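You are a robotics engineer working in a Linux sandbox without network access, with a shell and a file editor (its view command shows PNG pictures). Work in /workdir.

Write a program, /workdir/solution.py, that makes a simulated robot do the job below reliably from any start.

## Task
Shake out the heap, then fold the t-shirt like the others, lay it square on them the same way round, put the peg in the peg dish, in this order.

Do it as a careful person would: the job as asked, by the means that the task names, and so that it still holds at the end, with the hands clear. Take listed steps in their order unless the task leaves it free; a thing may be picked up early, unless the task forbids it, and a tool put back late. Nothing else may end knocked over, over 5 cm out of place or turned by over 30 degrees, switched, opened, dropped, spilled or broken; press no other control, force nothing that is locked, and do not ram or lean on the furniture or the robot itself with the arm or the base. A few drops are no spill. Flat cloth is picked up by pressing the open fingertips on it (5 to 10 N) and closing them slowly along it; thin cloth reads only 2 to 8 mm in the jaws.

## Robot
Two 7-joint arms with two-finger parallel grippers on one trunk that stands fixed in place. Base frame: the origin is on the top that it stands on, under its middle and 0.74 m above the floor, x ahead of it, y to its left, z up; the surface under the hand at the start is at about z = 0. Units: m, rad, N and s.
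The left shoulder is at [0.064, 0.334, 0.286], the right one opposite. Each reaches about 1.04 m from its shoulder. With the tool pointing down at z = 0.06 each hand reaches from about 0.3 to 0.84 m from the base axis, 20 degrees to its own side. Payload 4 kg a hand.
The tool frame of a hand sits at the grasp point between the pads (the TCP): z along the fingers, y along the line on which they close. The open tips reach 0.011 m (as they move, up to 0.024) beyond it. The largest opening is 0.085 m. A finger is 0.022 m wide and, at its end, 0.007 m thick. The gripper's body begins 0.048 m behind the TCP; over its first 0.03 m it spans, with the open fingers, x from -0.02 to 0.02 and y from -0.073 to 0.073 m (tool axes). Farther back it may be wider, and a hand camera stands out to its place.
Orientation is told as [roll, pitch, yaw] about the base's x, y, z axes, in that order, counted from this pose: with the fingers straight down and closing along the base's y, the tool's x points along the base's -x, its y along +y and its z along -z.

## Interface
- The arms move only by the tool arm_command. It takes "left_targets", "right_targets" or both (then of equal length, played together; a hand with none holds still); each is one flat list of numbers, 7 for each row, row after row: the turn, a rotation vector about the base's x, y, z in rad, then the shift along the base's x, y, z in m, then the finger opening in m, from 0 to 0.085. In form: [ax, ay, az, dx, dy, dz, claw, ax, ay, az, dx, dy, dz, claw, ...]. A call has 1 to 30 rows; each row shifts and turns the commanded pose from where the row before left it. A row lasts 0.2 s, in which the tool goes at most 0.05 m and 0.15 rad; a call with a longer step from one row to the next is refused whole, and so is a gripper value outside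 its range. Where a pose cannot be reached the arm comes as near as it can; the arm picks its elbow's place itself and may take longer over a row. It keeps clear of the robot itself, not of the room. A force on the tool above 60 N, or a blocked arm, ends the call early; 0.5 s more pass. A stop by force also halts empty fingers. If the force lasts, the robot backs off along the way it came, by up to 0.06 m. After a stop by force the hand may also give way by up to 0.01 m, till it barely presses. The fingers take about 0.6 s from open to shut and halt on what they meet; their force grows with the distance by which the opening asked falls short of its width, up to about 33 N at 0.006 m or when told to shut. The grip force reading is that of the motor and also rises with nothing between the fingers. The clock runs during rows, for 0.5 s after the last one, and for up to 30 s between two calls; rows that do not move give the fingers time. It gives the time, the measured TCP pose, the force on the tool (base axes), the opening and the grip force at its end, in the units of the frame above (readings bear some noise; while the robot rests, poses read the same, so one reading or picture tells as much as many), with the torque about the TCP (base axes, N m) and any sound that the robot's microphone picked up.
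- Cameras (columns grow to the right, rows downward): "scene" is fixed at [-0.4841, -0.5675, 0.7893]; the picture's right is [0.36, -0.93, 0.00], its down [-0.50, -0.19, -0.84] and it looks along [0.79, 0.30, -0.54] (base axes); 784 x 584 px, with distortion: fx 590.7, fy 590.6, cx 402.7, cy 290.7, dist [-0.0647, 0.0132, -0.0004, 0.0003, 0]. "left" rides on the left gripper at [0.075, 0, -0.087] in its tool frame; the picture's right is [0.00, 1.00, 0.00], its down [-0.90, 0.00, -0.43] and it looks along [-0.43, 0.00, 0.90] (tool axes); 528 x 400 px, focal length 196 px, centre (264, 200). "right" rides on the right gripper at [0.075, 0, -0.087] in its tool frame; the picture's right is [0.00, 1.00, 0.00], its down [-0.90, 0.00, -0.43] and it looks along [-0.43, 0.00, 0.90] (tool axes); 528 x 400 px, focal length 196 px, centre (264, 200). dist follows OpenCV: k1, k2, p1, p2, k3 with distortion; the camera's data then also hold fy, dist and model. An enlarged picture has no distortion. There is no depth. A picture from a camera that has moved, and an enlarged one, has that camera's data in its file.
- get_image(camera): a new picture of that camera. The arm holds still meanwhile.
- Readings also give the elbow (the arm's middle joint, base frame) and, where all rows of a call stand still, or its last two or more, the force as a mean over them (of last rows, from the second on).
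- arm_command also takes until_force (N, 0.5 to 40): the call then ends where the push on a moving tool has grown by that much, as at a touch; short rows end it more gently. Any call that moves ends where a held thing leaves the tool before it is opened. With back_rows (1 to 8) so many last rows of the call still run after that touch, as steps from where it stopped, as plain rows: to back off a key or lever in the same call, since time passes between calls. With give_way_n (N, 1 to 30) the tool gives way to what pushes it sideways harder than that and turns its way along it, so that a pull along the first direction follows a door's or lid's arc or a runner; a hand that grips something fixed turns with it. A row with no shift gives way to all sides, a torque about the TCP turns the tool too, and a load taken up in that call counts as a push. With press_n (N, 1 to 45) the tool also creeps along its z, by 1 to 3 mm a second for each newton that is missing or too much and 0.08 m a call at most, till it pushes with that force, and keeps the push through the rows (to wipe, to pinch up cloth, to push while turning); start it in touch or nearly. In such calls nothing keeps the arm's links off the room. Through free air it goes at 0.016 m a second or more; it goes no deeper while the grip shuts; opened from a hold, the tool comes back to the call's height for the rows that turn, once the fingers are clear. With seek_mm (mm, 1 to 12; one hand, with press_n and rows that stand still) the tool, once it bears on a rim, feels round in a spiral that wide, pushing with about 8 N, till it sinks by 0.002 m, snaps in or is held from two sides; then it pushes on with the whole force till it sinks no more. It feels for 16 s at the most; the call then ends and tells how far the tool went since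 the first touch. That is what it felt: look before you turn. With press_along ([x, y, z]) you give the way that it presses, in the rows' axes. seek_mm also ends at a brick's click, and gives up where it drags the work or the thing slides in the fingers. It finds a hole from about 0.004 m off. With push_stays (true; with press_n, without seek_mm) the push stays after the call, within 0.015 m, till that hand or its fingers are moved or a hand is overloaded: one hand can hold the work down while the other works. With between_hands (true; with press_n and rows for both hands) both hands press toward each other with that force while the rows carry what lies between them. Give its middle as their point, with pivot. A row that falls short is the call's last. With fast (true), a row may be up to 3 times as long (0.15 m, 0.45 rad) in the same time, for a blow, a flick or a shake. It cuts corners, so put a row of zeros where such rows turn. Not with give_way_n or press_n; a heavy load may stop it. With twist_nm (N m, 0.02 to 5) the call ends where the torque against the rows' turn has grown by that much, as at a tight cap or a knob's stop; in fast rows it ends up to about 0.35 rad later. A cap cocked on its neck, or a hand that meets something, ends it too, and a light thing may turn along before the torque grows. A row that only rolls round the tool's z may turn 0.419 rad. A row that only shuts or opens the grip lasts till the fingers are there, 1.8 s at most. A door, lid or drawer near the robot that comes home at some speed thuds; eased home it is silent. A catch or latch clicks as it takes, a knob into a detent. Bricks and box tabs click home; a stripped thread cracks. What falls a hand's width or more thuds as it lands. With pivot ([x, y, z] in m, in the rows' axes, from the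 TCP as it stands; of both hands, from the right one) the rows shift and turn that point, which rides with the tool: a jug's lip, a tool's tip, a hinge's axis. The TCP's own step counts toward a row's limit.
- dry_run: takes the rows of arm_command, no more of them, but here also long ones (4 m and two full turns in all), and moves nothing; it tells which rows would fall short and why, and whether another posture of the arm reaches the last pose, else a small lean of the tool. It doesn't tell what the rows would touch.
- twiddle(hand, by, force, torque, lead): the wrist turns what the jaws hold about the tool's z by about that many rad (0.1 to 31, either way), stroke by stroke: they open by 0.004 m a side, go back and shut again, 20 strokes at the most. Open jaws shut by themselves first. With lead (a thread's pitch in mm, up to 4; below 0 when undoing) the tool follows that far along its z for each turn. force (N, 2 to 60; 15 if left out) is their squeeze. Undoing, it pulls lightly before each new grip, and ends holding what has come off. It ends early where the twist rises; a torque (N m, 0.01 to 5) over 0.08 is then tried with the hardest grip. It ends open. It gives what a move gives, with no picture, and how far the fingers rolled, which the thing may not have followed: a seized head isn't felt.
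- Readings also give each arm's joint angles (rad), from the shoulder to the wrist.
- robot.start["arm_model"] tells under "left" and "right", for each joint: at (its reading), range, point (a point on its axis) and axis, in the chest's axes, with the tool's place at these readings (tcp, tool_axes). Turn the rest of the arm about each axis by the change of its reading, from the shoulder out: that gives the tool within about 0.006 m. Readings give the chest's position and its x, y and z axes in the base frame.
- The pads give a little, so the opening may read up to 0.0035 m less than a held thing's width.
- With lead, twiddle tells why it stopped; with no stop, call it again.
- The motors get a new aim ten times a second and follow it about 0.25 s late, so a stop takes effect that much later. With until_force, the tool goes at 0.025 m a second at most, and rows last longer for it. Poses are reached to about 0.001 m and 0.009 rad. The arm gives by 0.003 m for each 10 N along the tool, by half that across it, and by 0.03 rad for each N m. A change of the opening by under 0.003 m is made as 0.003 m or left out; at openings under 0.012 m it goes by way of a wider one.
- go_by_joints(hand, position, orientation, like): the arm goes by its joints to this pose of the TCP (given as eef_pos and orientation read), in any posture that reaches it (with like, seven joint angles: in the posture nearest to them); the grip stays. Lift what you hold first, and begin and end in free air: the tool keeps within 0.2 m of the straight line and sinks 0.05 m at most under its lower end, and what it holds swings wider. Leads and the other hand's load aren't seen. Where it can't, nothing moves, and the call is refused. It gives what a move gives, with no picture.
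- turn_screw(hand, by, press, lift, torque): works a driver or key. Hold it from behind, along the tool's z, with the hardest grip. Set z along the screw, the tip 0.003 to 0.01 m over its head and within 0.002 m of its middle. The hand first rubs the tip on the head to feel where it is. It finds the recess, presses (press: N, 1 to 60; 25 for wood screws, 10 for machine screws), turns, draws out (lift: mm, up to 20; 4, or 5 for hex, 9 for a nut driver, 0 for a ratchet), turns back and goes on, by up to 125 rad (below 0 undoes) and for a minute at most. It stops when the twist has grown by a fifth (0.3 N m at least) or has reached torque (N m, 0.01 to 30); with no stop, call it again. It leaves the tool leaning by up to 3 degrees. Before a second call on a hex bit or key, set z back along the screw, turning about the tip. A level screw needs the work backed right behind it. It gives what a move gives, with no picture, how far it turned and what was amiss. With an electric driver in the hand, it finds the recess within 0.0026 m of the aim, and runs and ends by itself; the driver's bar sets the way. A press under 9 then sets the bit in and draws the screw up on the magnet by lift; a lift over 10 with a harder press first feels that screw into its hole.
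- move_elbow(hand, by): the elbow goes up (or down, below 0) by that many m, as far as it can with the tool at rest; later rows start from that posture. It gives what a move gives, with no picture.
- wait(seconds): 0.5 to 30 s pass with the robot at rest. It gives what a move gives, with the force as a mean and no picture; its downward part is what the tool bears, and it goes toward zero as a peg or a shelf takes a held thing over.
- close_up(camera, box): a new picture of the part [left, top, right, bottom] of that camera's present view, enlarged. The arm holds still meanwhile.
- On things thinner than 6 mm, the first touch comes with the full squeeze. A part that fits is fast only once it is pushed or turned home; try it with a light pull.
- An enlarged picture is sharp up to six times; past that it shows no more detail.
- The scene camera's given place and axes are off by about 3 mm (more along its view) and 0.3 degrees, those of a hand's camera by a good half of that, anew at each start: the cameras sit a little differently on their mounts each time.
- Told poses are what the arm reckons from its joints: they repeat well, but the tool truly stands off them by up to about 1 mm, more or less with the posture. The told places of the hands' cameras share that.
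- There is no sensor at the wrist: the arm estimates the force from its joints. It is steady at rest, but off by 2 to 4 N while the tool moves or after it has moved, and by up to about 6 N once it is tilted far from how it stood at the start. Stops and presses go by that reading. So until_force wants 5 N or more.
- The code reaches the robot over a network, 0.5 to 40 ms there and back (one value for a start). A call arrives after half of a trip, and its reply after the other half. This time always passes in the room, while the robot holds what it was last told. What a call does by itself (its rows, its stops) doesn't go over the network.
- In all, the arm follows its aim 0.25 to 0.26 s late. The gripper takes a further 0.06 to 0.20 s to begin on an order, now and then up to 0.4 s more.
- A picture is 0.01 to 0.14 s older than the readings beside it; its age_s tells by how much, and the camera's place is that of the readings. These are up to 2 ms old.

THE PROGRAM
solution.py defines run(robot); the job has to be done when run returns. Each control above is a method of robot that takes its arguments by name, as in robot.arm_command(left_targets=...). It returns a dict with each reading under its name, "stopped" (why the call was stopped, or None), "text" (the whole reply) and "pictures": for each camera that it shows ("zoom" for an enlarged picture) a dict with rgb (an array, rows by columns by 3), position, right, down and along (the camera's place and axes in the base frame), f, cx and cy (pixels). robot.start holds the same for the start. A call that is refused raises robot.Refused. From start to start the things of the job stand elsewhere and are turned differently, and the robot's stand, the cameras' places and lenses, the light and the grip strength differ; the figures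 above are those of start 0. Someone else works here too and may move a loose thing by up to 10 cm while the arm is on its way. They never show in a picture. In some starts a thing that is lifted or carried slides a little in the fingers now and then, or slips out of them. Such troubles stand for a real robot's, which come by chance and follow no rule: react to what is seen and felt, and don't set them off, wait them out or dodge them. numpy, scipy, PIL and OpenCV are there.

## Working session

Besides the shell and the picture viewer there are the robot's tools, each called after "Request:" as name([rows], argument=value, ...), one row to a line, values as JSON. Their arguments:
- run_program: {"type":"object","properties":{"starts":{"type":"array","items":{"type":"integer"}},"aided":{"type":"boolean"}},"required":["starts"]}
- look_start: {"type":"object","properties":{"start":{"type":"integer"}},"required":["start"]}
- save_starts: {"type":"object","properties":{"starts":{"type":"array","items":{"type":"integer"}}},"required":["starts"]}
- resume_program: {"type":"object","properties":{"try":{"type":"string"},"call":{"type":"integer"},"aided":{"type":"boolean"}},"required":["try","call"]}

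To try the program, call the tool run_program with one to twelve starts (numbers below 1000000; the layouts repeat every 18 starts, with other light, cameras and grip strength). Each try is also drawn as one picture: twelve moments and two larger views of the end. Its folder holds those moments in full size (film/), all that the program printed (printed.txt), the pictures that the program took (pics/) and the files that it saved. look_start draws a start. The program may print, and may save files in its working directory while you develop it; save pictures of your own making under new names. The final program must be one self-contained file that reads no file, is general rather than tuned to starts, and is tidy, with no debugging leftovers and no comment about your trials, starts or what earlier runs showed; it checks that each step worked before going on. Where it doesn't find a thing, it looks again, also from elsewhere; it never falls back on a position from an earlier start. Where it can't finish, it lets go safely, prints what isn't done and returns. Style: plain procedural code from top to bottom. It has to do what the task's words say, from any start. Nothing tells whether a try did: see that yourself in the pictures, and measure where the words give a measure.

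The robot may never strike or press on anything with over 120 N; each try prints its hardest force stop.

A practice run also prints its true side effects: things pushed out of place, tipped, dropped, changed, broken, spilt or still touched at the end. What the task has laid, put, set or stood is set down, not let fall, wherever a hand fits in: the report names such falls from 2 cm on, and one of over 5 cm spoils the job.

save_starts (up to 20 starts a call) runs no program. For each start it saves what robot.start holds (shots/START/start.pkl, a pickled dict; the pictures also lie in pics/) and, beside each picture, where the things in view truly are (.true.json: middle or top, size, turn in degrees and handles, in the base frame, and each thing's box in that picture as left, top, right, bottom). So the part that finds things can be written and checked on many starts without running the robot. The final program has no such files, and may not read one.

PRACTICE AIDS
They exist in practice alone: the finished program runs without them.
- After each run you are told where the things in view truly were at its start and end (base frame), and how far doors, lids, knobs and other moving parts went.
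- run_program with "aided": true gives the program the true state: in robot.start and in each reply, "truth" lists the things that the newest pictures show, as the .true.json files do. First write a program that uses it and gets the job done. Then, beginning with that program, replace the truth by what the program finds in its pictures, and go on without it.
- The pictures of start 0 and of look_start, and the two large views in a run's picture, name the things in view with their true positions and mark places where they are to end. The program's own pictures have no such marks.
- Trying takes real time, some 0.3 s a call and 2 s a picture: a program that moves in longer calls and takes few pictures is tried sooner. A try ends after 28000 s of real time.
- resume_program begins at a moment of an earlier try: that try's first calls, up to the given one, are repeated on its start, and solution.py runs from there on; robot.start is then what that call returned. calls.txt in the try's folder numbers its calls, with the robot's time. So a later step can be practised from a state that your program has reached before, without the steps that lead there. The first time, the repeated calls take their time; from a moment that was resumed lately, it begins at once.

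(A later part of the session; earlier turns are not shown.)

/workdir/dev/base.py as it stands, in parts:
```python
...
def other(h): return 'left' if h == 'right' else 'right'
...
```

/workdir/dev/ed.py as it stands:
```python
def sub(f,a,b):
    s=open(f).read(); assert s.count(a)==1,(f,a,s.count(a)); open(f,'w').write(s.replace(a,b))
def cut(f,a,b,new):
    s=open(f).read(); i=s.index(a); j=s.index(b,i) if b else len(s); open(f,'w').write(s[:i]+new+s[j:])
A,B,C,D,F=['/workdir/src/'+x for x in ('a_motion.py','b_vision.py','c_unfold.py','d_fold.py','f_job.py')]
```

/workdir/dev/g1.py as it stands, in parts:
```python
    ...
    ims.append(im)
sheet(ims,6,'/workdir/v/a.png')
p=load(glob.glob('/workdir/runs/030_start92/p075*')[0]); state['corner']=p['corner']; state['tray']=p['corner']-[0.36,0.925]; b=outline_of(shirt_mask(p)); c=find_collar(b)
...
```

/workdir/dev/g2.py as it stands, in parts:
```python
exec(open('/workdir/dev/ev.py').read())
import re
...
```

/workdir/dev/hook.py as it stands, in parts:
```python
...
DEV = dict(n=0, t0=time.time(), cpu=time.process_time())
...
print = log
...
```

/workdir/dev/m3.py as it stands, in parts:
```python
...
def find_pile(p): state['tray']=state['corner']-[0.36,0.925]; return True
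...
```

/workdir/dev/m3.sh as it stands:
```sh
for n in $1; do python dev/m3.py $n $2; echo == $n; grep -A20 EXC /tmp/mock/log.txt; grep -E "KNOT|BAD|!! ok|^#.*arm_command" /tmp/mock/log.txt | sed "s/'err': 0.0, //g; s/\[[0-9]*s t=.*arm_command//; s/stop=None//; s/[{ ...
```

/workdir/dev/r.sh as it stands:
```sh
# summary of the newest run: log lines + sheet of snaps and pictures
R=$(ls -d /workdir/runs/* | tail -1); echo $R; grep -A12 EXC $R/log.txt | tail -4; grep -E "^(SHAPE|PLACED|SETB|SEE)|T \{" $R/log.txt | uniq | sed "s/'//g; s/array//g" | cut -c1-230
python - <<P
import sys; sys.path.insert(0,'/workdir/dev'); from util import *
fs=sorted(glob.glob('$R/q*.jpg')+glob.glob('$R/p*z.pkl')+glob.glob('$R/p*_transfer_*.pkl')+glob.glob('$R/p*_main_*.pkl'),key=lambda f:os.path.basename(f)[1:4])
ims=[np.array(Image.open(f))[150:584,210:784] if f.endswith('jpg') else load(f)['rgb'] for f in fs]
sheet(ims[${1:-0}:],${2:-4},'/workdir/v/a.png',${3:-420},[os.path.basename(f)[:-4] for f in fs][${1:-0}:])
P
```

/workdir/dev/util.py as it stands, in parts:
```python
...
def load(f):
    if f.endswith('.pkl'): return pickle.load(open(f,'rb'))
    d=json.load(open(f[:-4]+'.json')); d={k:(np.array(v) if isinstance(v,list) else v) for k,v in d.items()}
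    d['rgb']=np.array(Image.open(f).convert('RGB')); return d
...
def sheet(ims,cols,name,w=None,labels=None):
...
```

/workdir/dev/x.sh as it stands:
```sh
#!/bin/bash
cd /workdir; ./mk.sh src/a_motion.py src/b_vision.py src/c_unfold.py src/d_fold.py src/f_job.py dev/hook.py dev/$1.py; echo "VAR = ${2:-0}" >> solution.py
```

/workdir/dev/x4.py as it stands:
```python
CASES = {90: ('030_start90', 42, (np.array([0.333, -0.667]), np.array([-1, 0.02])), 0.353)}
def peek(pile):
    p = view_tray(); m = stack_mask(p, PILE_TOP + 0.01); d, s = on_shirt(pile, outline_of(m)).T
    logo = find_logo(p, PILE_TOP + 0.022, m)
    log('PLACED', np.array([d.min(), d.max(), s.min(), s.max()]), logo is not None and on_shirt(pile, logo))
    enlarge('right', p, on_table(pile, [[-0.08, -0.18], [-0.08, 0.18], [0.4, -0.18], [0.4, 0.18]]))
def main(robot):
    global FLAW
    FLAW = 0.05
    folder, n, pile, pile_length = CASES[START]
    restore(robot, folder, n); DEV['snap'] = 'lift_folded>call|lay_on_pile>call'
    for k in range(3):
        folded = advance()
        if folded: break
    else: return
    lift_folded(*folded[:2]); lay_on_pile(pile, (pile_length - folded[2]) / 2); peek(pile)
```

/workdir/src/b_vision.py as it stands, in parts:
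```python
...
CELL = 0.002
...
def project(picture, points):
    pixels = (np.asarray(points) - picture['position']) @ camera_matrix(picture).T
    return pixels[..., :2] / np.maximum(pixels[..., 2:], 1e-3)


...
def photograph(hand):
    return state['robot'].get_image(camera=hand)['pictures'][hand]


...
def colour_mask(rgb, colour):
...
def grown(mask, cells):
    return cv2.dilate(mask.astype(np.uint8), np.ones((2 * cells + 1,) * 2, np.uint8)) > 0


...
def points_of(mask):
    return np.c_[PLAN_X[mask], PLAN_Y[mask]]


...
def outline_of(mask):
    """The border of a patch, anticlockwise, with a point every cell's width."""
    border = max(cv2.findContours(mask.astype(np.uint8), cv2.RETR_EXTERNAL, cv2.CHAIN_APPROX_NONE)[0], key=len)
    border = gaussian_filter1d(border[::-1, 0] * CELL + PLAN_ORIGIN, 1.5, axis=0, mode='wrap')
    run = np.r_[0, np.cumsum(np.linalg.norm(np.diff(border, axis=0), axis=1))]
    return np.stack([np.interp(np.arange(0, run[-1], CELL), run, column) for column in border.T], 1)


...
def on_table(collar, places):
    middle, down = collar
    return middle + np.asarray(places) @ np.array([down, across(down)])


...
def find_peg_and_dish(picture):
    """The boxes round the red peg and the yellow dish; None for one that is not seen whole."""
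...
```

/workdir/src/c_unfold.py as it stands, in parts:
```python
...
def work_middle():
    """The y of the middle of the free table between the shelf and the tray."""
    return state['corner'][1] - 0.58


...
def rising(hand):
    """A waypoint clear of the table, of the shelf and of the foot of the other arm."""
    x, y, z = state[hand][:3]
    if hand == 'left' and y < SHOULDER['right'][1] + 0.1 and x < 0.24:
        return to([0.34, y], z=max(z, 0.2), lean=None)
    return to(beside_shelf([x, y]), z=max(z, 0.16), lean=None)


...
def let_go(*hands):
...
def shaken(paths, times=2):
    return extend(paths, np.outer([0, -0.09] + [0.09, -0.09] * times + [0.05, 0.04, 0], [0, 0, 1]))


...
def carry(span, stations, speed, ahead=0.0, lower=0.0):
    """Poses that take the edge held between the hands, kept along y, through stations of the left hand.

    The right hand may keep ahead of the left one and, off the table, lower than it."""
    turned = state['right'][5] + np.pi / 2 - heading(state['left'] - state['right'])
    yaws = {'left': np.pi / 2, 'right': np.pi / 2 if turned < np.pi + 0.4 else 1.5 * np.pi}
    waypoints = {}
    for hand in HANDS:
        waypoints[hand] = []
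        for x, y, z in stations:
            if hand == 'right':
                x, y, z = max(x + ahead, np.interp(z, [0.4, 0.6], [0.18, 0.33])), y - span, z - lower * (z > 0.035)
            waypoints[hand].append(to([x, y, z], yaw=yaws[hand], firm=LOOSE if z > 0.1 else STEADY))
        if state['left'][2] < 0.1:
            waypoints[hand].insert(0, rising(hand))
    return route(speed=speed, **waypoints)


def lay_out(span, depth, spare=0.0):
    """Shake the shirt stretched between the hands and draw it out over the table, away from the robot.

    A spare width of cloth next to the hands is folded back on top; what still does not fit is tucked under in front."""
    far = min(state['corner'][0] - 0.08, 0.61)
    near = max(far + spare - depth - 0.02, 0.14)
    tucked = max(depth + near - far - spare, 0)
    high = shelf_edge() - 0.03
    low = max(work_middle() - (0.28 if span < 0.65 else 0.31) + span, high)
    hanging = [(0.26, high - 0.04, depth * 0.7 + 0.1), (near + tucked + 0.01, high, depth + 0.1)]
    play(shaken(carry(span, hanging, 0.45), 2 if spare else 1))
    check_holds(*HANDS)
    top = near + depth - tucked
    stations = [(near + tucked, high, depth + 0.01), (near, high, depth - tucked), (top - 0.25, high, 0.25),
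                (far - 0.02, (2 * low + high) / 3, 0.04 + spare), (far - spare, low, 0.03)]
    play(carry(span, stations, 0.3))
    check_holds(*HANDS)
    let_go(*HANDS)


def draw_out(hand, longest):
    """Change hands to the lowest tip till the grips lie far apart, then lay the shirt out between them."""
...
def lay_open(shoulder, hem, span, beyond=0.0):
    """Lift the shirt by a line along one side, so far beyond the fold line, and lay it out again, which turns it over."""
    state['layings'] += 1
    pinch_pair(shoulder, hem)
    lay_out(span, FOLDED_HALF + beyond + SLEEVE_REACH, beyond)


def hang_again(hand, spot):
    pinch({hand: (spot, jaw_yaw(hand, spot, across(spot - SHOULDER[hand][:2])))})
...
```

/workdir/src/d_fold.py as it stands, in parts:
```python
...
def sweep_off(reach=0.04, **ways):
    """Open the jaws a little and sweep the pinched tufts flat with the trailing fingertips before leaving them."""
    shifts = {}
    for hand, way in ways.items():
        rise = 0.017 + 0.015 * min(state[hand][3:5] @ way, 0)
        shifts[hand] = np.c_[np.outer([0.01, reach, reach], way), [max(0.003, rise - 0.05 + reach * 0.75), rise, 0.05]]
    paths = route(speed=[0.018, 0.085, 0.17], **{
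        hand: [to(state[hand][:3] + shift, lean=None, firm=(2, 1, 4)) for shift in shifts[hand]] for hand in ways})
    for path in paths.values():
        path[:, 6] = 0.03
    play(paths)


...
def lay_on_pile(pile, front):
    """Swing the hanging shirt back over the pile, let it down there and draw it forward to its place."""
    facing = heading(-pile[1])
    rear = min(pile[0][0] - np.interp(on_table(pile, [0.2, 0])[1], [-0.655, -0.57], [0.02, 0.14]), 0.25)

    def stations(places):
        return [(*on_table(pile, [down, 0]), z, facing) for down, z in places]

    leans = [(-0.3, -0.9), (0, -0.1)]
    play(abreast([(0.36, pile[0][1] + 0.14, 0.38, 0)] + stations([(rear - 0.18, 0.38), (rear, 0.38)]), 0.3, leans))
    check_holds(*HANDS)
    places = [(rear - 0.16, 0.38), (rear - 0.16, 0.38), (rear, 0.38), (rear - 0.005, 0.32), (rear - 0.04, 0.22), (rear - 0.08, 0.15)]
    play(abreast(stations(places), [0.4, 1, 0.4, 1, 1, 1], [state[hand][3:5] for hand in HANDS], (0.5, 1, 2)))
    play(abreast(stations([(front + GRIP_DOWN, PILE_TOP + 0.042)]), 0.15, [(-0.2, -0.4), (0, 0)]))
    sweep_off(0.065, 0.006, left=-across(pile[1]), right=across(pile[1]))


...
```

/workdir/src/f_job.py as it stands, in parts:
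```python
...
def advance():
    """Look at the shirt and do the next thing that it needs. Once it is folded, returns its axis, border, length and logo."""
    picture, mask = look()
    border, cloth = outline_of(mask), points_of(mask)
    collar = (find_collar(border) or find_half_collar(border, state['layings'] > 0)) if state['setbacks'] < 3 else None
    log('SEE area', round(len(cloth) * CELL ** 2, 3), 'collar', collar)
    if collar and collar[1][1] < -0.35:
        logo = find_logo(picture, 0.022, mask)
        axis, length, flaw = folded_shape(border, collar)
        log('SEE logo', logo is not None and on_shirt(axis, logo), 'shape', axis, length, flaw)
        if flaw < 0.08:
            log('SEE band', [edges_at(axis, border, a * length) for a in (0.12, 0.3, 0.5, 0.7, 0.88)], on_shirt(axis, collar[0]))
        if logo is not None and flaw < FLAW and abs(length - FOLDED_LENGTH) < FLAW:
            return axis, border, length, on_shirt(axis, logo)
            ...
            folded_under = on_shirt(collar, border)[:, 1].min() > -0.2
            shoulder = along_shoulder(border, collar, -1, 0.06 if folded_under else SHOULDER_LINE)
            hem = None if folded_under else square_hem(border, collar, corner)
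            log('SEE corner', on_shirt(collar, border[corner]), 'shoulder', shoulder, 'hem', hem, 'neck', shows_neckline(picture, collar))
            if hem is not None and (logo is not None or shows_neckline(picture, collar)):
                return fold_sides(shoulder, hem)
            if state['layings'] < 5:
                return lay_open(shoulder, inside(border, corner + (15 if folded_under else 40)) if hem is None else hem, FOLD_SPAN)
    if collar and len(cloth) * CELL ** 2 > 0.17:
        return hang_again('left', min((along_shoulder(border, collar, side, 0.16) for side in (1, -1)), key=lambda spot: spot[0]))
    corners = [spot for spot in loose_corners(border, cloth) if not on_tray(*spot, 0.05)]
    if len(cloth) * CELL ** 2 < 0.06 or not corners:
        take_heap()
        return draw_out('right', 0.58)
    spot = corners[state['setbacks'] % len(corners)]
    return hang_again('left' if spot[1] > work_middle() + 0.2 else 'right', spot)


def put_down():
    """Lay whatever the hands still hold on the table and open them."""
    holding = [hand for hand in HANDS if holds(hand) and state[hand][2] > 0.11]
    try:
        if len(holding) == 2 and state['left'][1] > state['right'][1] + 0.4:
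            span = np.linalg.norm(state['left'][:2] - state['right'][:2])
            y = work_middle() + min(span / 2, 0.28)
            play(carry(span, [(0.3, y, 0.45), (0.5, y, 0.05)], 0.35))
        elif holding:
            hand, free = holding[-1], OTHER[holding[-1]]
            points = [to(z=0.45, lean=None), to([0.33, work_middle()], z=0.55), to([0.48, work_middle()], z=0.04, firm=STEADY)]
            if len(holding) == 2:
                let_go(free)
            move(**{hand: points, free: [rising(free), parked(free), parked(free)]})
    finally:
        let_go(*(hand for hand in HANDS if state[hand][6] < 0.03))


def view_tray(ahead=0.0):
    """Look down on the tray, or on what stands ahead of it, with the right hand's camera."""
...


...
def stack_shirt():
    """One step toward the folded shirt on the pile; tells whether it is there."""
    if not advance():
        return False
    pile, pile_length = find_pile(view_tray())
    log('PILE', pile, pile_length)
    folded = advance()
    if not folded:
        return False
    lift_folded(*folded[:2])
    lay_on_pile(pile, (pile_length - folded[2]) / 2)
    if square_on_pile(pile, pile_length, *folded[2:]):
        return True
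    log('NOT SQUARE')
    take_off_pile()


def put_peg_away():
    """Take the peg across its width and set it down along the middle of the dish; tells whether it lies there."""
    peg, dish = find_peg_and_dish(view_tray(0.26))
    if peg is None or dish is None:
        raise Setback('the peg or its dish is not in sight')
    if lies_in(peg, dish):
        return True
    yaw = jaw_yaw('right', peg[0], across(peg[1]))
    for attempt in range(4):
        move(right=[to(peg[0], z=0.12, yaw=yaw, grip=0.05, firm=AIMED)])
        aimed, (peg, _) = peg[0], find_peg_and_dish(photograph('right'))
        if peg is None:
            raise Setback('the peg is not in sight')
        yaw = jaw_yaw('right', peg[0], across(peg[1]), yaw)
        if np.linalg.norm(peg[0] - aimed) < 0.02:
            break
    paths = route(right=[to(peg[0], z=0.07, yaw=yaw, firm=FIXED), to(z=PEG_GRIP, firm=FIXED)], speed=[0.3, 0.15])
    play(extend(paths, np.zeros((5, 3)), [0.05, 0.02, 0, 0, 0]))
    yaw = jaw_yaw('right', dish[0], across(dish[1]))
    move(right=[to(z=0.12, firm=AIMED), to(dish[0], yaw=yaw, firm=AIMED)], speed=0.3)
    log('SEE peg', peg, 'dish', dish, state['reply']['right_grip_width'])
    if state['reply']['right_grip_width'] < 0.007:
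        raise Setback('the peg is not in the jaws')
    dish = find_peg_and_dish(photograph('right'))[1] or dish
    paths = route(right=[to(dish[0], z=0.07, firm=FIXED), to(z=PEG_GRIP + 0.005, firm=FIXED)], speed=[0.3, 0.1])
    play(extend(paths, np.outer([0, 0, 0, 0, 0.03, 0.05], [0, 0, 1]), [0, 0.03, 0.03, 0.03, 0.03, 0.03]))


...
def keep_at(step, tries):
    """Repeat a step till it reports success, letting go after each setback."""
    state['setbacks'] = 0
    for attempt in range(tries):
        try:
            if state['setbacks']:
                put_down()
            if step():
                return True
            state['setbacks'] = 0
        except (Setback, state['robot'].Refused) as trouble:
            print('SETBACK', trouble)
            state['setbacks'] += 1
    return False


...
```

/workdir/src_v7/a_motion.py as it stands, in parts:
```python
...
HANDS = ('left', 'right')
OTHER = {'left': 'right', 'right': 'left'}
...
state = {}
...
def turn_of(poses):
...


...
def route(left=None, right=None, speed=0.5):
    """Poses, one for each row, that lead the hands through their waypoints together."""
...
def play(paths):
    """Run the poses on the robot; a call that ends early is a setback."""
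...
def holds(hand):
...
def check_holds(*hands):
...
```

```bash
cd /workdir && python - <<'P'
exec(open('dev/ed.py').read())
sub(D,"[max(0.003, rise - 0.05 + reach * 0.75), rise, 0.05]","[np.interp(reach, [0.04, 0.06], [0.003, rise / 2]), rise, 0.05]")
sub(D,"sweep_off(0.065, 0.006, left","sweep_off(0.06, left")
sub(C,"z - lower * (z > 0.035)","z - lower * (z > 0.15)")
sub(C,"The right hand may keep ahead of the left one and, off the table, lower than it.","The right hand may keep ahead of the left one and, high up, lower than it; it never overstretches the cloth.")
sub(C,'''            waypoints[hand].insert(0, rising(hand))
    return route(speed=speed, **waypoints)
''','''            waypoints[hand].insert(0, rising(hand))
    paths = route(speed=speed, **waypoints)
    left, right = (paths[hand][:, :3] + turn_of(paths[hand]).apply([0, 0, -0.024]) for hand in HANDS)
    paths['right'][:, 1] += np.maximum(np.linalg.norm(left - right, axis=1) - span - 0.005, 0)
    return paths
''')
sub(C,'''def lay_out(span, depth, spare=0.0):''','''def lay_out(span, depth, spare=0.0, lower=0.0):''')
sub(C,"shaken(carry(span, hanging, 0.45), 2","shaken(carry(span, hanging, 0.45, lower=lower), 2")
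sub(C,'''    play(carry(span, stations, 0.3))
    check_holds(*HANDS)
    let_go''','''    play(carry(span, stations, 0.3, lower=lower))
    check_holds(*HANDS)
    let_go''')
sub(C,'''which turns it over."""''','''which turns it over.

    The hem is held lower than the shoulder, so that its hanging corner swings clear of the tray."""''')
sub(C,"SLEEVE_REACH, beyond)","SLEEVE_REACH, beyond, 0.04)")
sub(F,'''    if collar and len(cloth) * CELL ** 2 > 0.17:
        return hang_again('left', min(''','''    if collar and len(cloth) * CELL ** 2 > 0.17:
        return hang_again('left', min(''')
sub(F,'''    spot = corners[state['setbacks'] % len(corners)]
    return hang_again('left' if spot[1] > work_middle() + 0.2 else 'right', spot)
''','''    spot = corners[state['setbacks'] % len(corners)]
    cuffs = [other for other in corners if other[0] < cloth[:, 0].max() - 0.07 and np.linalg.norm(other - spot) > 0.3]
    if by_corner and cuffs:
        return hang_again('left', max(cuffs, key=lambda other: np.linalg.norm(other - spot)))
    hang_again('left' if spot[1] > work_middle() + 0.2 else 'right', spot)
    state['by_corner'] = True
''')
sub(F,'''    border, cloth = outline_of(mask), points_of(mask)
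    collar =''','''    border, cloth = outline_of(mask), points_of(mask)
    by_corner = state.pop('by_corner', False)
    collar =''')
sub(F,'''    """One step toward the folded shirt on the pile; tells whether it is there."""
''','''    """One step toward the folded shirt on the pile; tells whether it is there."""
    holding = [hand for hand in HANDS if holds(hand)]
    if state['setbacks'] == 1 and len(holding) == 1 and state[holding[0]][2] > 0.45:
        let_go(OTHER[holding[0]])
        draw_out(holding[0], 0.78)
    put_down()
''')
sub(F,'''    peg, dish = find_peg_and_dish(view_tray(0.26))
''','''    put_down()
    peg, dish = find_peg_and_dish(view_tray(0.26))
''')
sub(F,'''            if state['setbacks']:
                put_down()
''','')
sub(F,"Repeat a step till it reports success, letting go after each setback.","Repeat a step till it reports success.")
P
cat > dev/g3.py <<'P'
exec(open('/workdir/dev/ev.py').read())
import re
log=lambda *a:None
def wrinkles(p,axis,z):
    down,side=np.meshgrid(np.arange(-0.03,0.4,0.001),np.arange(-0.19,0.19,0.001),indexing='ij')
    pts=on_table(axis,np.dstack([down,side])); px=project(p,np.dstack([pts,0*down+z])).astype('f4')
    rgb=cv2.remap(p['rgb'].astype('f4'),px[...,0],px[...,1],cv2.INTER_LINEAR)
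    ok=~grown(~colour_mask(cv2.GaussianBlur(rgb,(0,0),1),'blue'),4)
    lv=np.log(rgb[...,2]+1); b=lambda s:cv2.GaussianBlur(lv*ok,(0,0),s)/(cv2.GaussianBlur(ok.astype('f4'),(0,0),s)+1e-3)
    dark=(b(12)-b(2.5))*ok
    reg=(down>0.125)&(down<0.33)&(np.abs(side)<0.115)
    return rgb,dark,reg
ims=[]
for f in sorted(glob.glob('/workdir/runs/02[789]*/p*square_on_pile_right*.pkl')+glob.glob('/workdir/runs/02[8]*/p*peek_rightz.pkl')+glob.glob('/workdir/runs/03*/p*square_on_pile_rightz.pkl')+glob.glob('/workdir/runs/03*/p*peek_rightz.pkl')):
    R=os.path.dirname(f); ps=sorted(glob.glob(R+'/p*view_tray_right.pkl'))
    pl=load(ps[0] if 'start23' not in f and '031' not in f else '/workdir/runs/030_start90/p003_view_tray_right.pkl')
    axis=find_pile(pl)[0] if 'start23' not in f else (np.array([0.352,-0.59]),np.array([-0.998,-0.059]))
    rgb,dark,reg=wrinkles(load(f),axis,0.06)
    print(f[14:],[(dark[reg]>t).sum() for t in (0.03,0.05,0.07,0.1)],dark[reg].max().round(2))
    a=np.clip(rgb*1.4,0,255).astype('u1'); d=np.dstack([np.clip(dark*2000,0,255)]*3).astype('u1'); d[~reg,0]=60
    cv2.putText(a,f[14:30],(2,12),0,0.5,(255,0,0)); ims.append(np.hstack([a,d]))
sheet(ims,3,'/workdir/v/a.png',620)
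P
python dev/g3.py
```

```text
027_start63/p103_square_on_pile_rightz.pkl [np.int64(4409), np.int64(2303), np.int64(1460), np.int64(590)] 0.17
027_start63/p110_square_on_pile_rightz.pkl [np.int64(6765), np.int64(4311), np.int64(2516), np.int64(1415)] 0.28
027_start63/p117_square_on_pile_rightz.pkl [np.int64(7827), np.int64(4328), np.int64(2304), np.int64(910)] 0.16
027_start69/p109_square_on_pile_rightz.pkl [np.int64(8115), np.int64(4337), np.int64(2075), np.int64(477)] 0.22
027_start69/p116_square_on_pile_rightz.pkl [np.int64(8867), np.int64(6471), np.int64(4633), np.int64(2803)] 0.33
027_start70/p103_square_on_pile_rightz.pkl [np.int64(5108), np.int64(2825), np.int64(2169), np.int64(1242)] 0.19
028_start23/p076_peek_rightz.pkl [np.int64(5319), np.int64(2224), np.int64(885), np.int64(302)] 0.14
029_start78/p112_square_on_pile_rightz.pkl [np.int64(5344), np.int64(2713), np.int64(1980), np.int64(1471)] 0.27
029_start82/p098_square_on_pile_rightz.pkl [np.int64(8954), np.int64(5851), np.int64(3930), np.int64(1814)] 0.22
030_start90/p078_square_on_pile_rightz.pkl [np.int64(5491), np.int64(2927), np.int64(1731), np.int64(679)] 0.17
030_start99/p097_square_on_pile_rightz.pkl [np.int64(6465), np.int64(3419), np.int64(2016), np.int64(943)] 0.27
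030_start99/p104_square_on_pile_rightz.pkl [np.int64(5809), np.int64(3164), np.int64(1811), np.int64(789)] 0.18
031_start90/p076_peek_rightz.pkl [np.int64(7125), np.int64(4312), np.int64(3072), np.int64(1956)] 0.32
```

View /workdir/v/a.png

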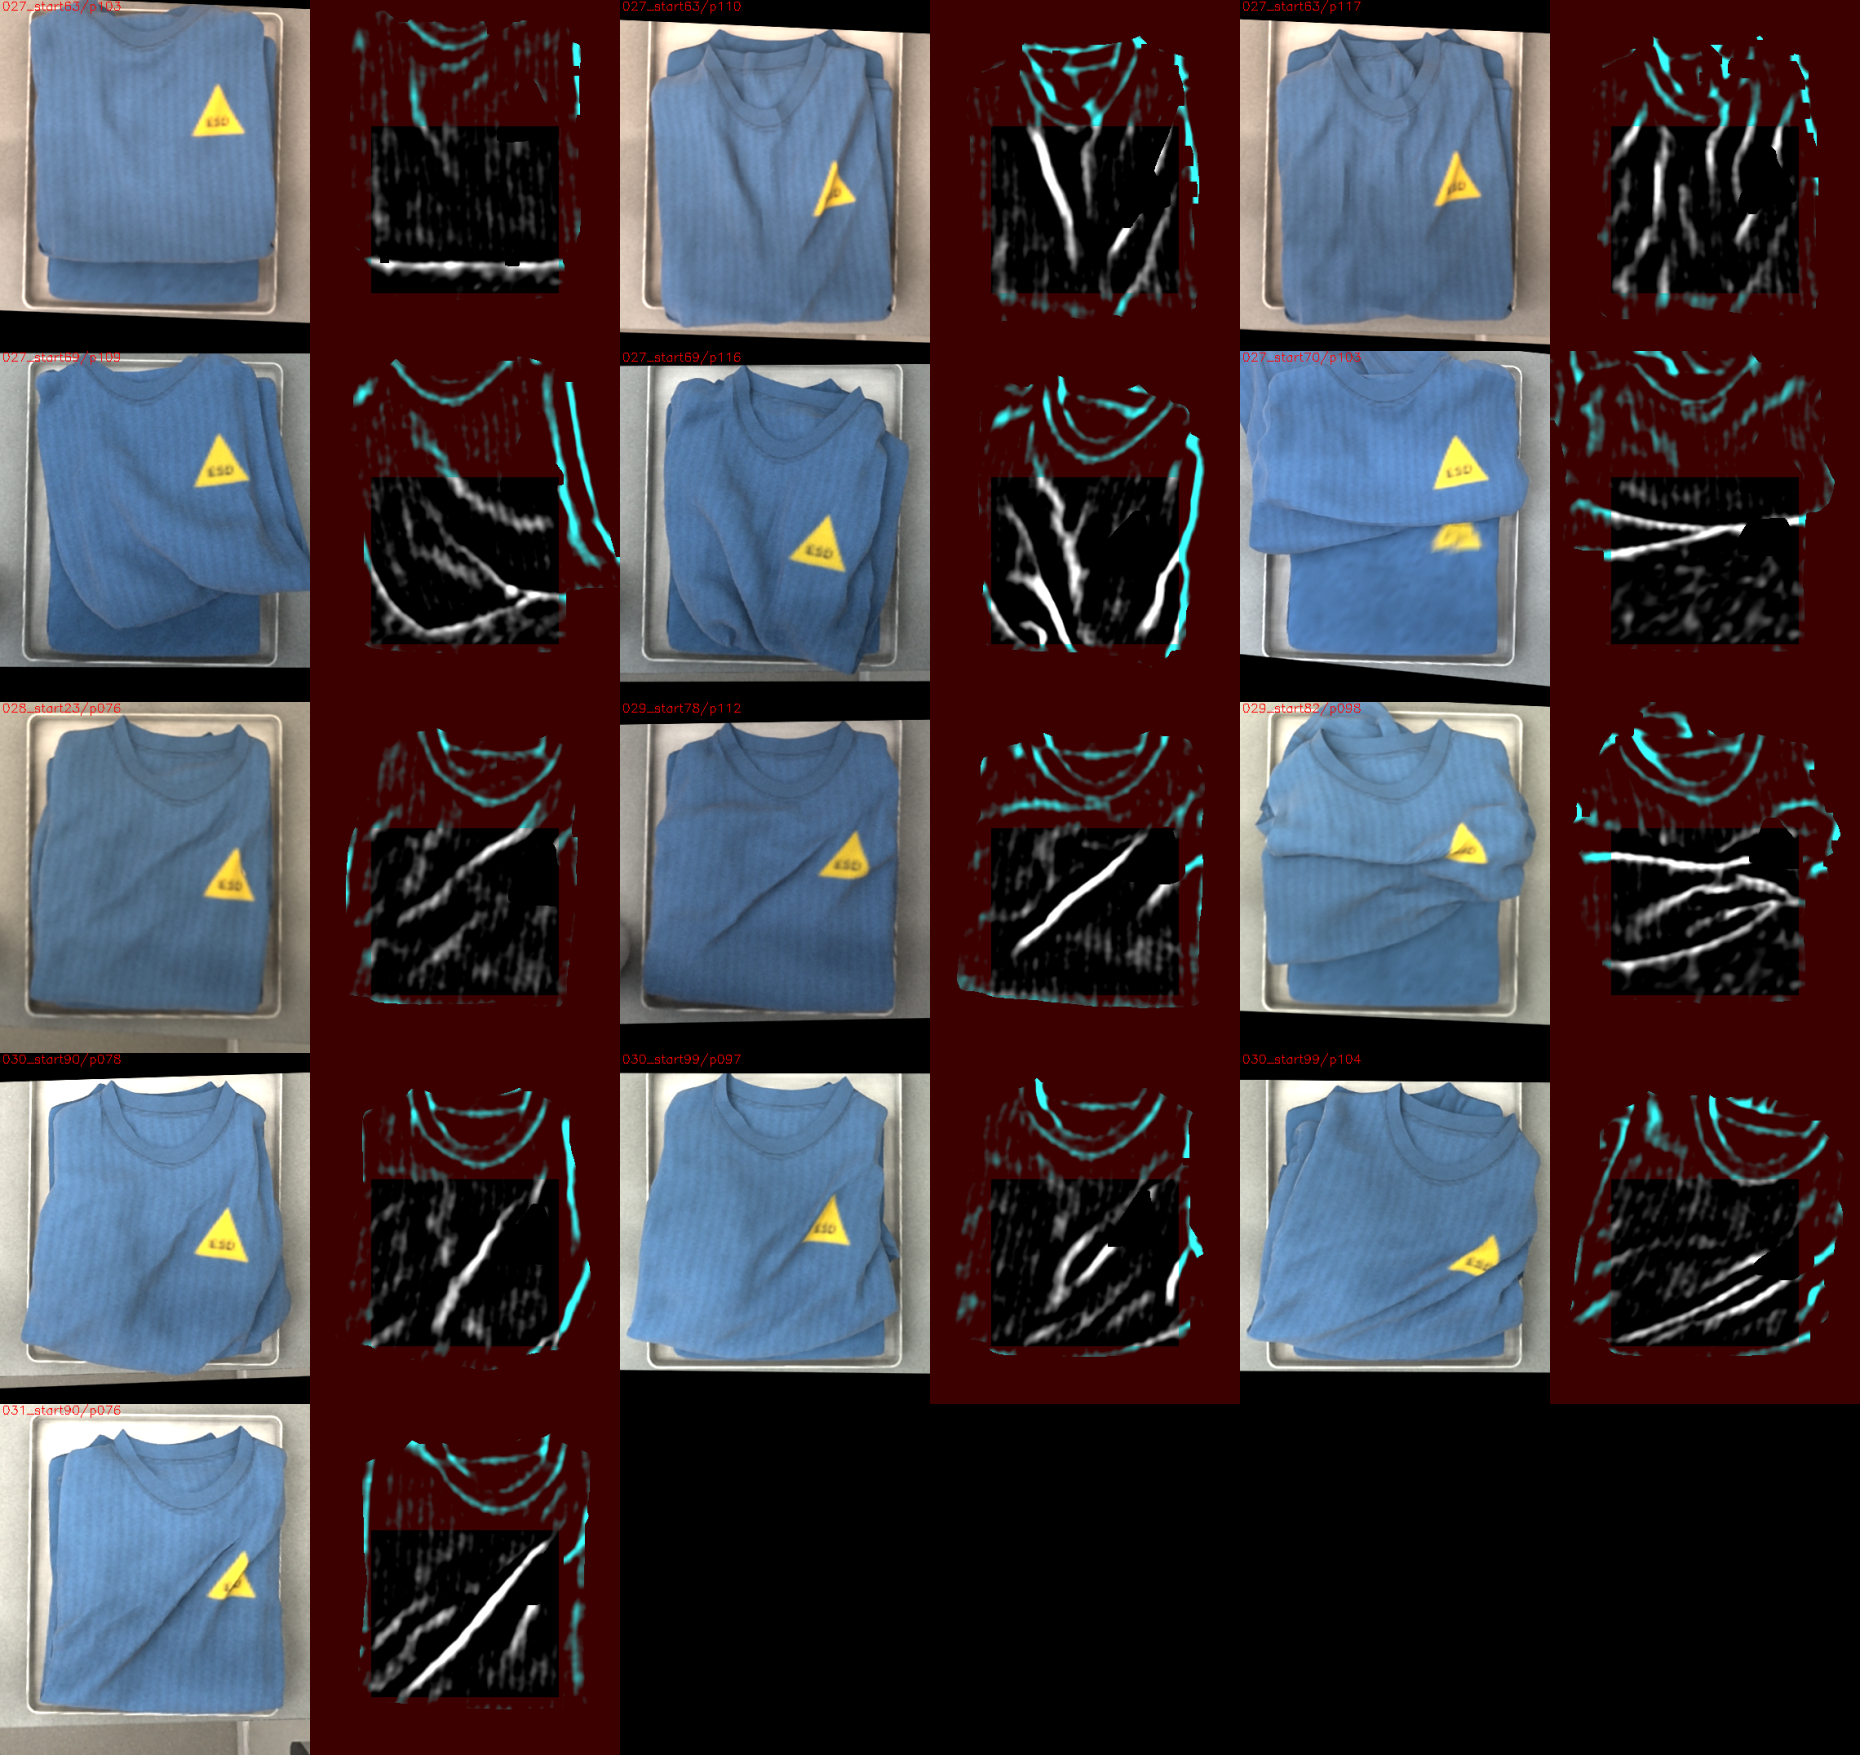

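```bash
cd /workdir && python - <<'P'
exec(open('dev/ed.py').read())
sub('dev/x4.py',"def main(robot):","""def sweep_off(reach=0.04, inner=sweep_off, **ways):
    if reach > 0.05: globals()['transfer'] = 1; transfer_pic()
    inner(reach, **ways)
def transfer_pic(): main_pic = photograph('right'); cv2.imwrite(f"q{DEV['n']:03d}_hand.jpg", cv2.copyMakeBorder(cv2.resize(main_pic['rgb'][..., ::-1], (574, 434)), 150, 0, 210, 0, 0))
def main(robot):""")
sub('dev/x4.py',"CASES = {90: ('030_start90', 42, (np.array([0.333, -0.667]), np.array([-1, 0.02])), 0.353)}","CASES = {90: ('030_start90', 42, (np.array([0.333, -0.667]), np.array([-1, 0.02])), 0.353),\n         99: ('030_start99', 61, (np.array([0.259, -0.65]), np.array([-1, -0.008])), 0.358)}")
P
bash dev/m3.sh "0 1 9" xxx "BAD|==|Error"; bash dev/x.sh x4
```

```text
== 0
== 1
== 9
```

Request:
resume_program(try="030_start90", call=42, aided=true)

```text
start 90: the program ran to its end; ended at 174 s after 35 calls; force stops 0; side effects: none; picture: runs/032_start90/film.png
truly, at the start (base frame, m): blue work t-shirt middle [0.169, -0.135, 0.041], its own corners (two of the hem, then the upper outer ends) [[0.074, -0.147, 0.009], [0.177, -0.113, 0.001], [0.082, -0.242, 0.008], [0.095, -0.071, 0.001]], the middle of its top edge [0.275, -0.169, 0.004], 12% lying open; peg middle [0.498, -0.551, 0.009], turned 123.0 degrees; peg dish top [0.485, -0.714, 0.004], turned -112.0 degrees; laundry tote middle [0.517, 0.355, 0.423], turned -95.0 degrees; peg dish middle [0.485, -0.714, 0.015], turned -112.0 degrees; folded work t-shirt middle [0.164, -0.662, 0.033], turned -92.0 degrees
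truly, at the end (base frame, m): blue work t-shirt middle [0.145, -0.67, 0.058], its own corners (two of the hem, then the upper outer ends) [[0.295, -0.555, 0.048], [0.283, -0.749, 0.047], [0.172, -0.632, 0.049], [0.133, -0.68, 0.057]], the middle of its top edge [0.319, -0.678, 0.045], 28% lying open; peg dish top [0.485, -0.714, 0.004], turned -112.0 degrees; folded work t-shirt middle [0.164, -0.662, 0.033], turned -92.0 degrees; folded work t-shirt middle [0.178, -0.662, 0.013], turned -93.0 degrees; shirt tray middle [0.169, -0.661, 0.013], turned -92.0 degrees; laundry tote middle [0.517, 0.355, 0.423], turned -95.0 degrees
```

```bash
cd /workdir; bash dev/r.sh 1 3 600 | grep -v "T {"; R=$(ls -d runs/* | tail -1); grep -A2 "lift_folded>pinch" $R/log.txt | grep -E "^ +[lr] " | sed -E 's/ q=.*//; s/ +/ /g'
```

```text
/workdir/runs/032_start90
SEE area 0.244 collar (([0.499, 0.228]), ([ 0.123, -0.992]))
SEE logo False shape (([0.426, 0.219]), ([ 0.069, -0.998])) 0.6706059395345706 0.08698064094976038
SEE corner [ 0.622 -0.302] shoulder [0.359 0.169] hem [ 0.378 -0.426] neck True
SEE area 0.178 collar (([0.432, 0.217]), ([ 0.131, -0.991]))
SEE logo [0.191 0.064] shape (([0.45, 0.22]), ([ 0.02, -1.  ])) 0.6757116803006022 0.021218867951183218
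SEE band [([-0.138,  0.129]), ([-0.138,  0.14 ]), ([-0.133,  0.142]), ([-0.135,  0.133]), ([-0.127,  0.124])] [ 0.002 -0.017]
SEE area 0.099 collar (([ 0.435, -0.093]), ([ 0.159, -0.987]))
SEE logo [0.19  0.069] shape (([ 0.441, -0.092]), ([ 0.082, -0.997])) 0.35739079310942545 0.007274838765390312
SEE band [([-0.14 ,  0.139]), ([-0.145,  0.144]), ([-0.143,  0.147]), ([-0.147,  0.145]), ([-0.146,  0.143])] [ 0.    -0.006]
PLACED [ 0.002  0.355 -0.145  0.161] [0.182 0.083]
 l [ 0.332 -0.187 0.025] o=[ 0.15 -0.18] F=[-0.6, 1.3, 6.6] w=0.0608 f=1.7
 r [ 0.564 -0.166 0.025] o=[-0.13 -0.03] F=[-1.3, -2.0, 12.1] w=0.0605 f=3.1
 l [ 0.356 -0.186 0.032] o=[ 0.16 -0.18] F=[0.2, -0.1, 5.6] w=0.0077 f=36.8
 r [ 0.542 -0.168 0.033] o=[-0.13 -0.03] F=[0.7, -2.0, 12.8] w=0.0084 f=40.8
```

View /workdir/v/a.png

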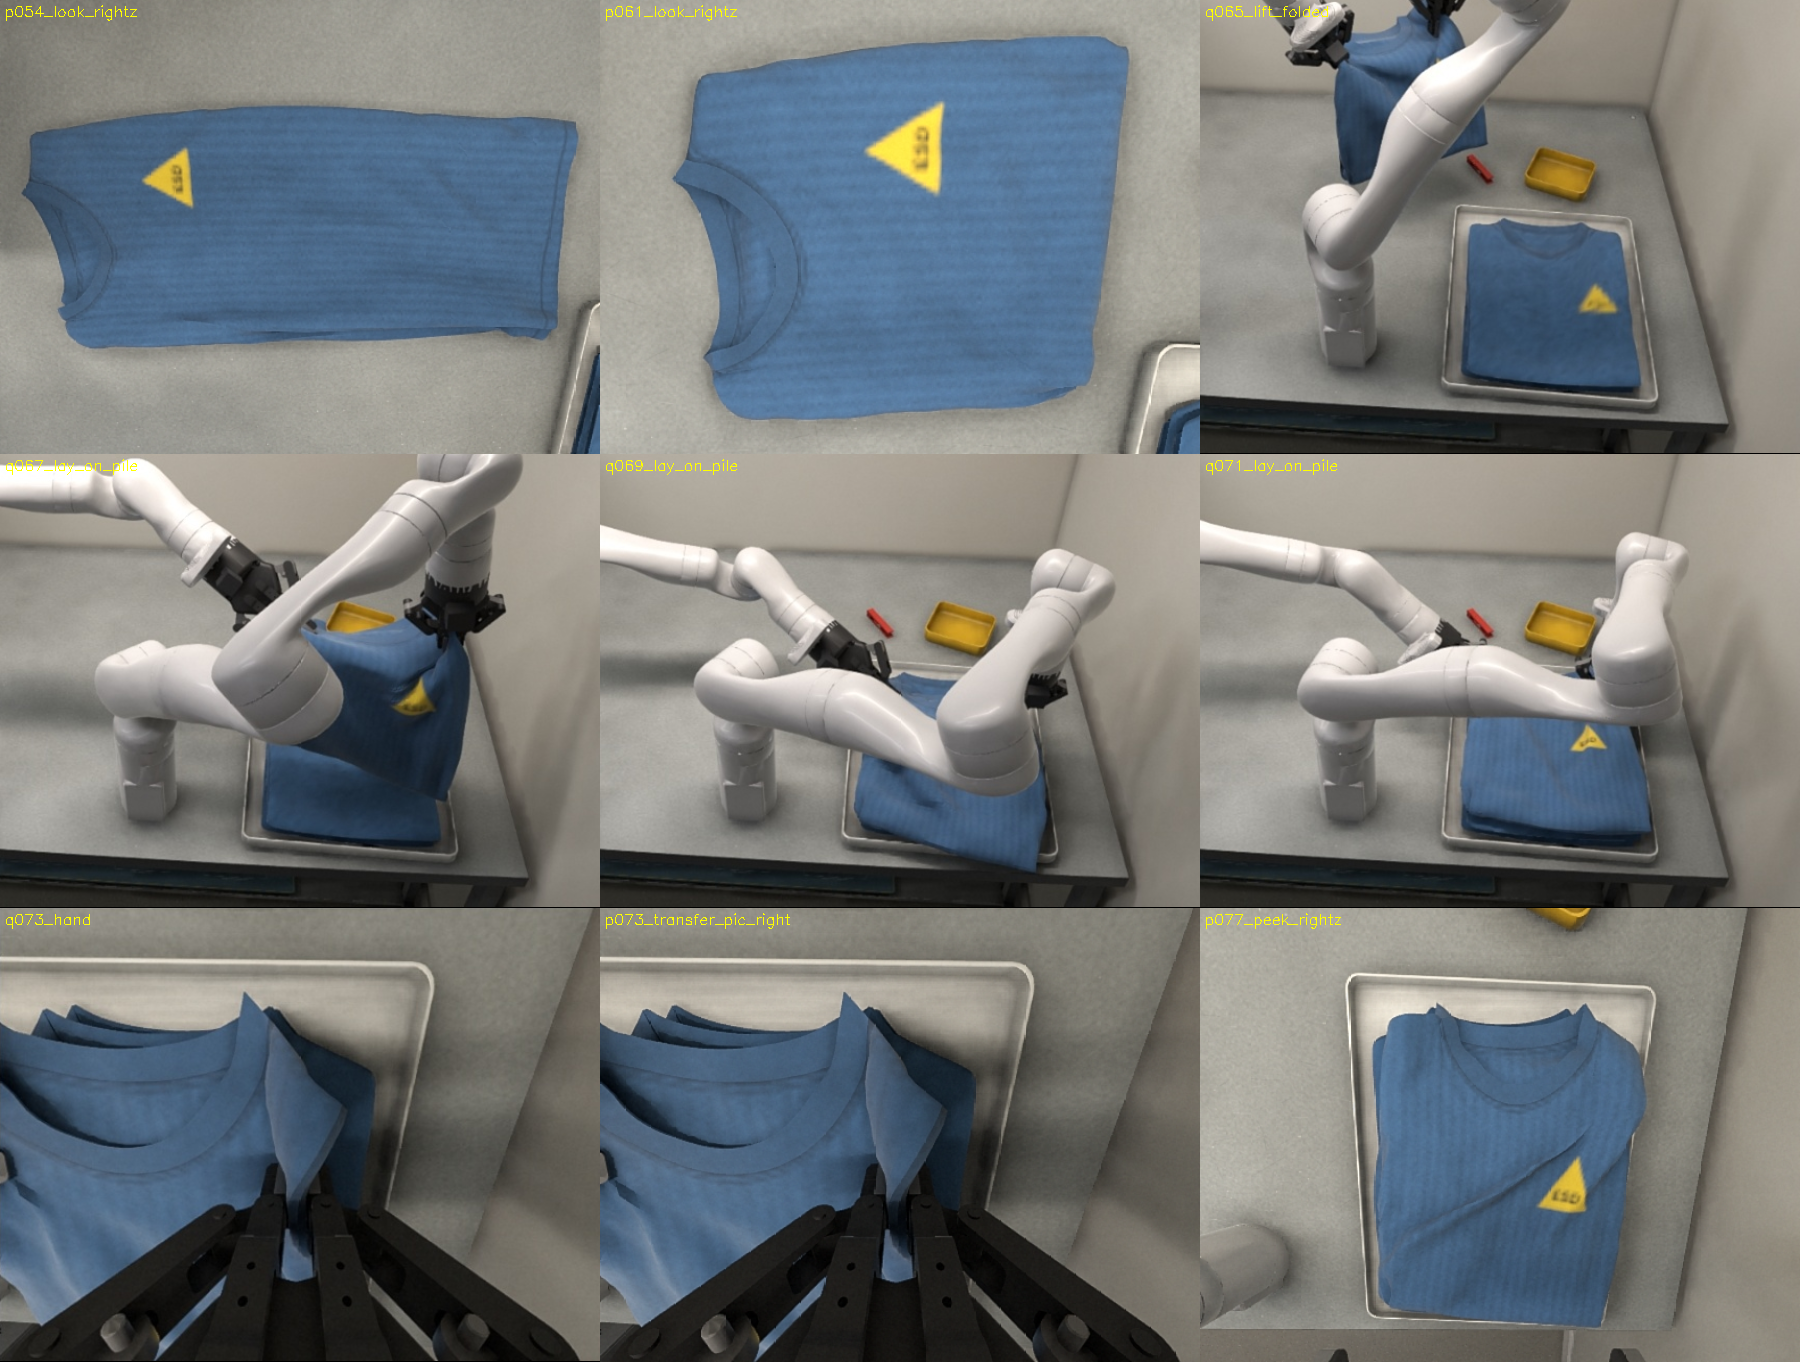

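```bash
cd /workdir && cat dev/chain.py | head -60; grep -A2 -E "lay_on_pile" runs/030_start99/log.txt | cut -c1-120 | head -12
```

```text
import numpy as np
N=14; L=0.275; l=L/N; FLOOR=0.053
def sim(rows,damp,bend,tau=0.09,settle=0.9,trace=False):
    """rows: (B,R,2) fingertip x,z per 0.2 s row, first is the start"""
    B,R,_=rows.shape; dt=0.004; T=int((0.2*(R-1)+settle)/dt)
    p=np.repeat(rows[:,:1],N+1,1).astype(float); p[...,1]-=l*np.arange(N+1); p[...,1]=np.maximum(p[...,1],FLOOR); v=np.zeros_like(p)
    a=rows[:,0].copy(); b=a.copy(); tr=[]
    for k in range(T):
        u=min(k*dt/0.2,R-1-1e-9); i=int(u); ref=rows[:,i]+(u-i)*(rows[:,i+1]-rows[:,i])
        a+=dt/tau*(ref-a); b+=dt/tau*(a-b)
        v[...,1]-=9.81*dt; v*=1-damp[:,None,None]*dt
        c=p[:,:-2]-2*p[:,1:-1]+p[:,2:]; cv=v[:,:-2]-2*v[:,1:-1]+v[:,2:]; f=(bend[:,None,None]*c+3*cv)*dt
        v[:,:-2]-=f; v[:,2:]-=f; v[:,1:-1]+=2*f
        q=p+v*dt; q[:,0]=b; pen=np.zeros((B,N+1))
        for it in range(12):
            for s in (0,1):
                d=q[:,s+1::2]-q[:,s:-1:2]; n=np.linalg.norm(d,axis=-1,keepdims=True); d*=0.5*(1-l/n)
                q[:,s:-1:2]+=d; q[:,s+1::2]-=d; q[:,0]=b
            e=np.maximum(FLOOR-q[...,1],0); q[...,1]+=e; pen+=e
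        dx=q[...,0]-p[...,0]; q[...,0]-=np.sign(dx)*np.minimum(np.abs(dx),0.8*pen)
        v=(q-p)/dt; p=q
        if trace and k%25==0: tr.append(p.copy())
    return (p,tr) if trace else p
if __name__=='__main__':
    r=0.105; rows=np.array([(r,.36),(r+.08,.36),(r+.16,.36),(r+.16,.36),(r+.08,.36),(r,.36),(r,.31),(r+.02,.2),(r+.045,.14),(r+.045,.14),(r+.045,.14),(r+.045,.14),(r+.05,.1),(r+.05,.065)])
    for tau in (0.06,0.09,0.12):
        D,Bn=[g.ravel() for g in np.meshgrid([0.5,1.5,3,5],[300,3000])]
        p=sim(np.repeat(rows[None],8,0),D,Bn,tau); print(tau,(r-p[:,-1,0]).round(3))
#88 [2491s t=234.8 cpu=0.14] arm_command keep_at>stack_shirt>lay_on_pile rows=11 stop=None 
     l [ 0.043 -0.531  0.362] o=[-0.71 -0.67] F=[-2.7, -2.0, -1.8] w=0.0068 f=15.9 q=[ 1.11  1.17 -0.67  0.6  -0.74  0.9
     r [ 0.021 -0.749  0.38 ] o=[ 0.16 -0.33] F=[0.3, 4.3, 0.4] w=0.0068 f=13.4 q=[-2.73  0.89 -2.09  1.63  0.93  1.57  
#90 [2529s t=237.5 cpu=0.18] arm_command keep_at>stack_shirt>lay_on_pile rows=9 stop=None 
     l [ 0.12  -0.53   0.132] o=[-0.69 -0.68] F=[-3.5, -1.3, 0.3] w=0.0068 f=15.6 q=[ 1.03  1.52 -0.72  0.52 -0.72  0.94
     r [ 0.104 -0.752  0.147] o=[ 0.17 -0.11] F=[-0.9, 2.2, 1.4] w=0.0068 f=13.3 q=[-2.4   1.12 -1.64  1.92  1.15  1.28 
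#92 [2553s t=238.9 cpu=0.05] arm_command keep_at>stack_shirt>lay_on_pile rows=4 stop=None 
     l [ 0.182 -0.53   0.08 ] o=[-0.35 -0.63] F=[-3.7, -2.1, 2.4] w=0.0068 f=16.0 q=[ 1.16  1.33 -0.31  0.58 -0.44  0.76
     r [ 0.174 -0.755  0.085] o=[0.06 0.01] F=[-2.7, 3.6, 2.2] w=0.0068 f=12.6 q=[-2.08  1.17 -1.44  1.82  1.18  1.3   0
#94 [2578s t=240.8 cpu=0.06] arm_command keep_at>stack_shirt>lay_on_pile>sweep_off rows=6 stop=None 
     l [ 0.183 -0.49   0.129] o=[-0.35 -0.6 ] F=[-1.7, 1.7, 0.0] w=0.0295 f=0.1 q=[ 1.12  1.16 -0.32  0.8  -0.44  0.75  
     r [ 0.174 -0.795  0.137] o=[0.06 0.  ] F=[-1.9, -1.8, 0.3] w=0.0295 f=0.1 q=[-2.06  1.13 -1.49  1.63  1.1   1.42  0
```

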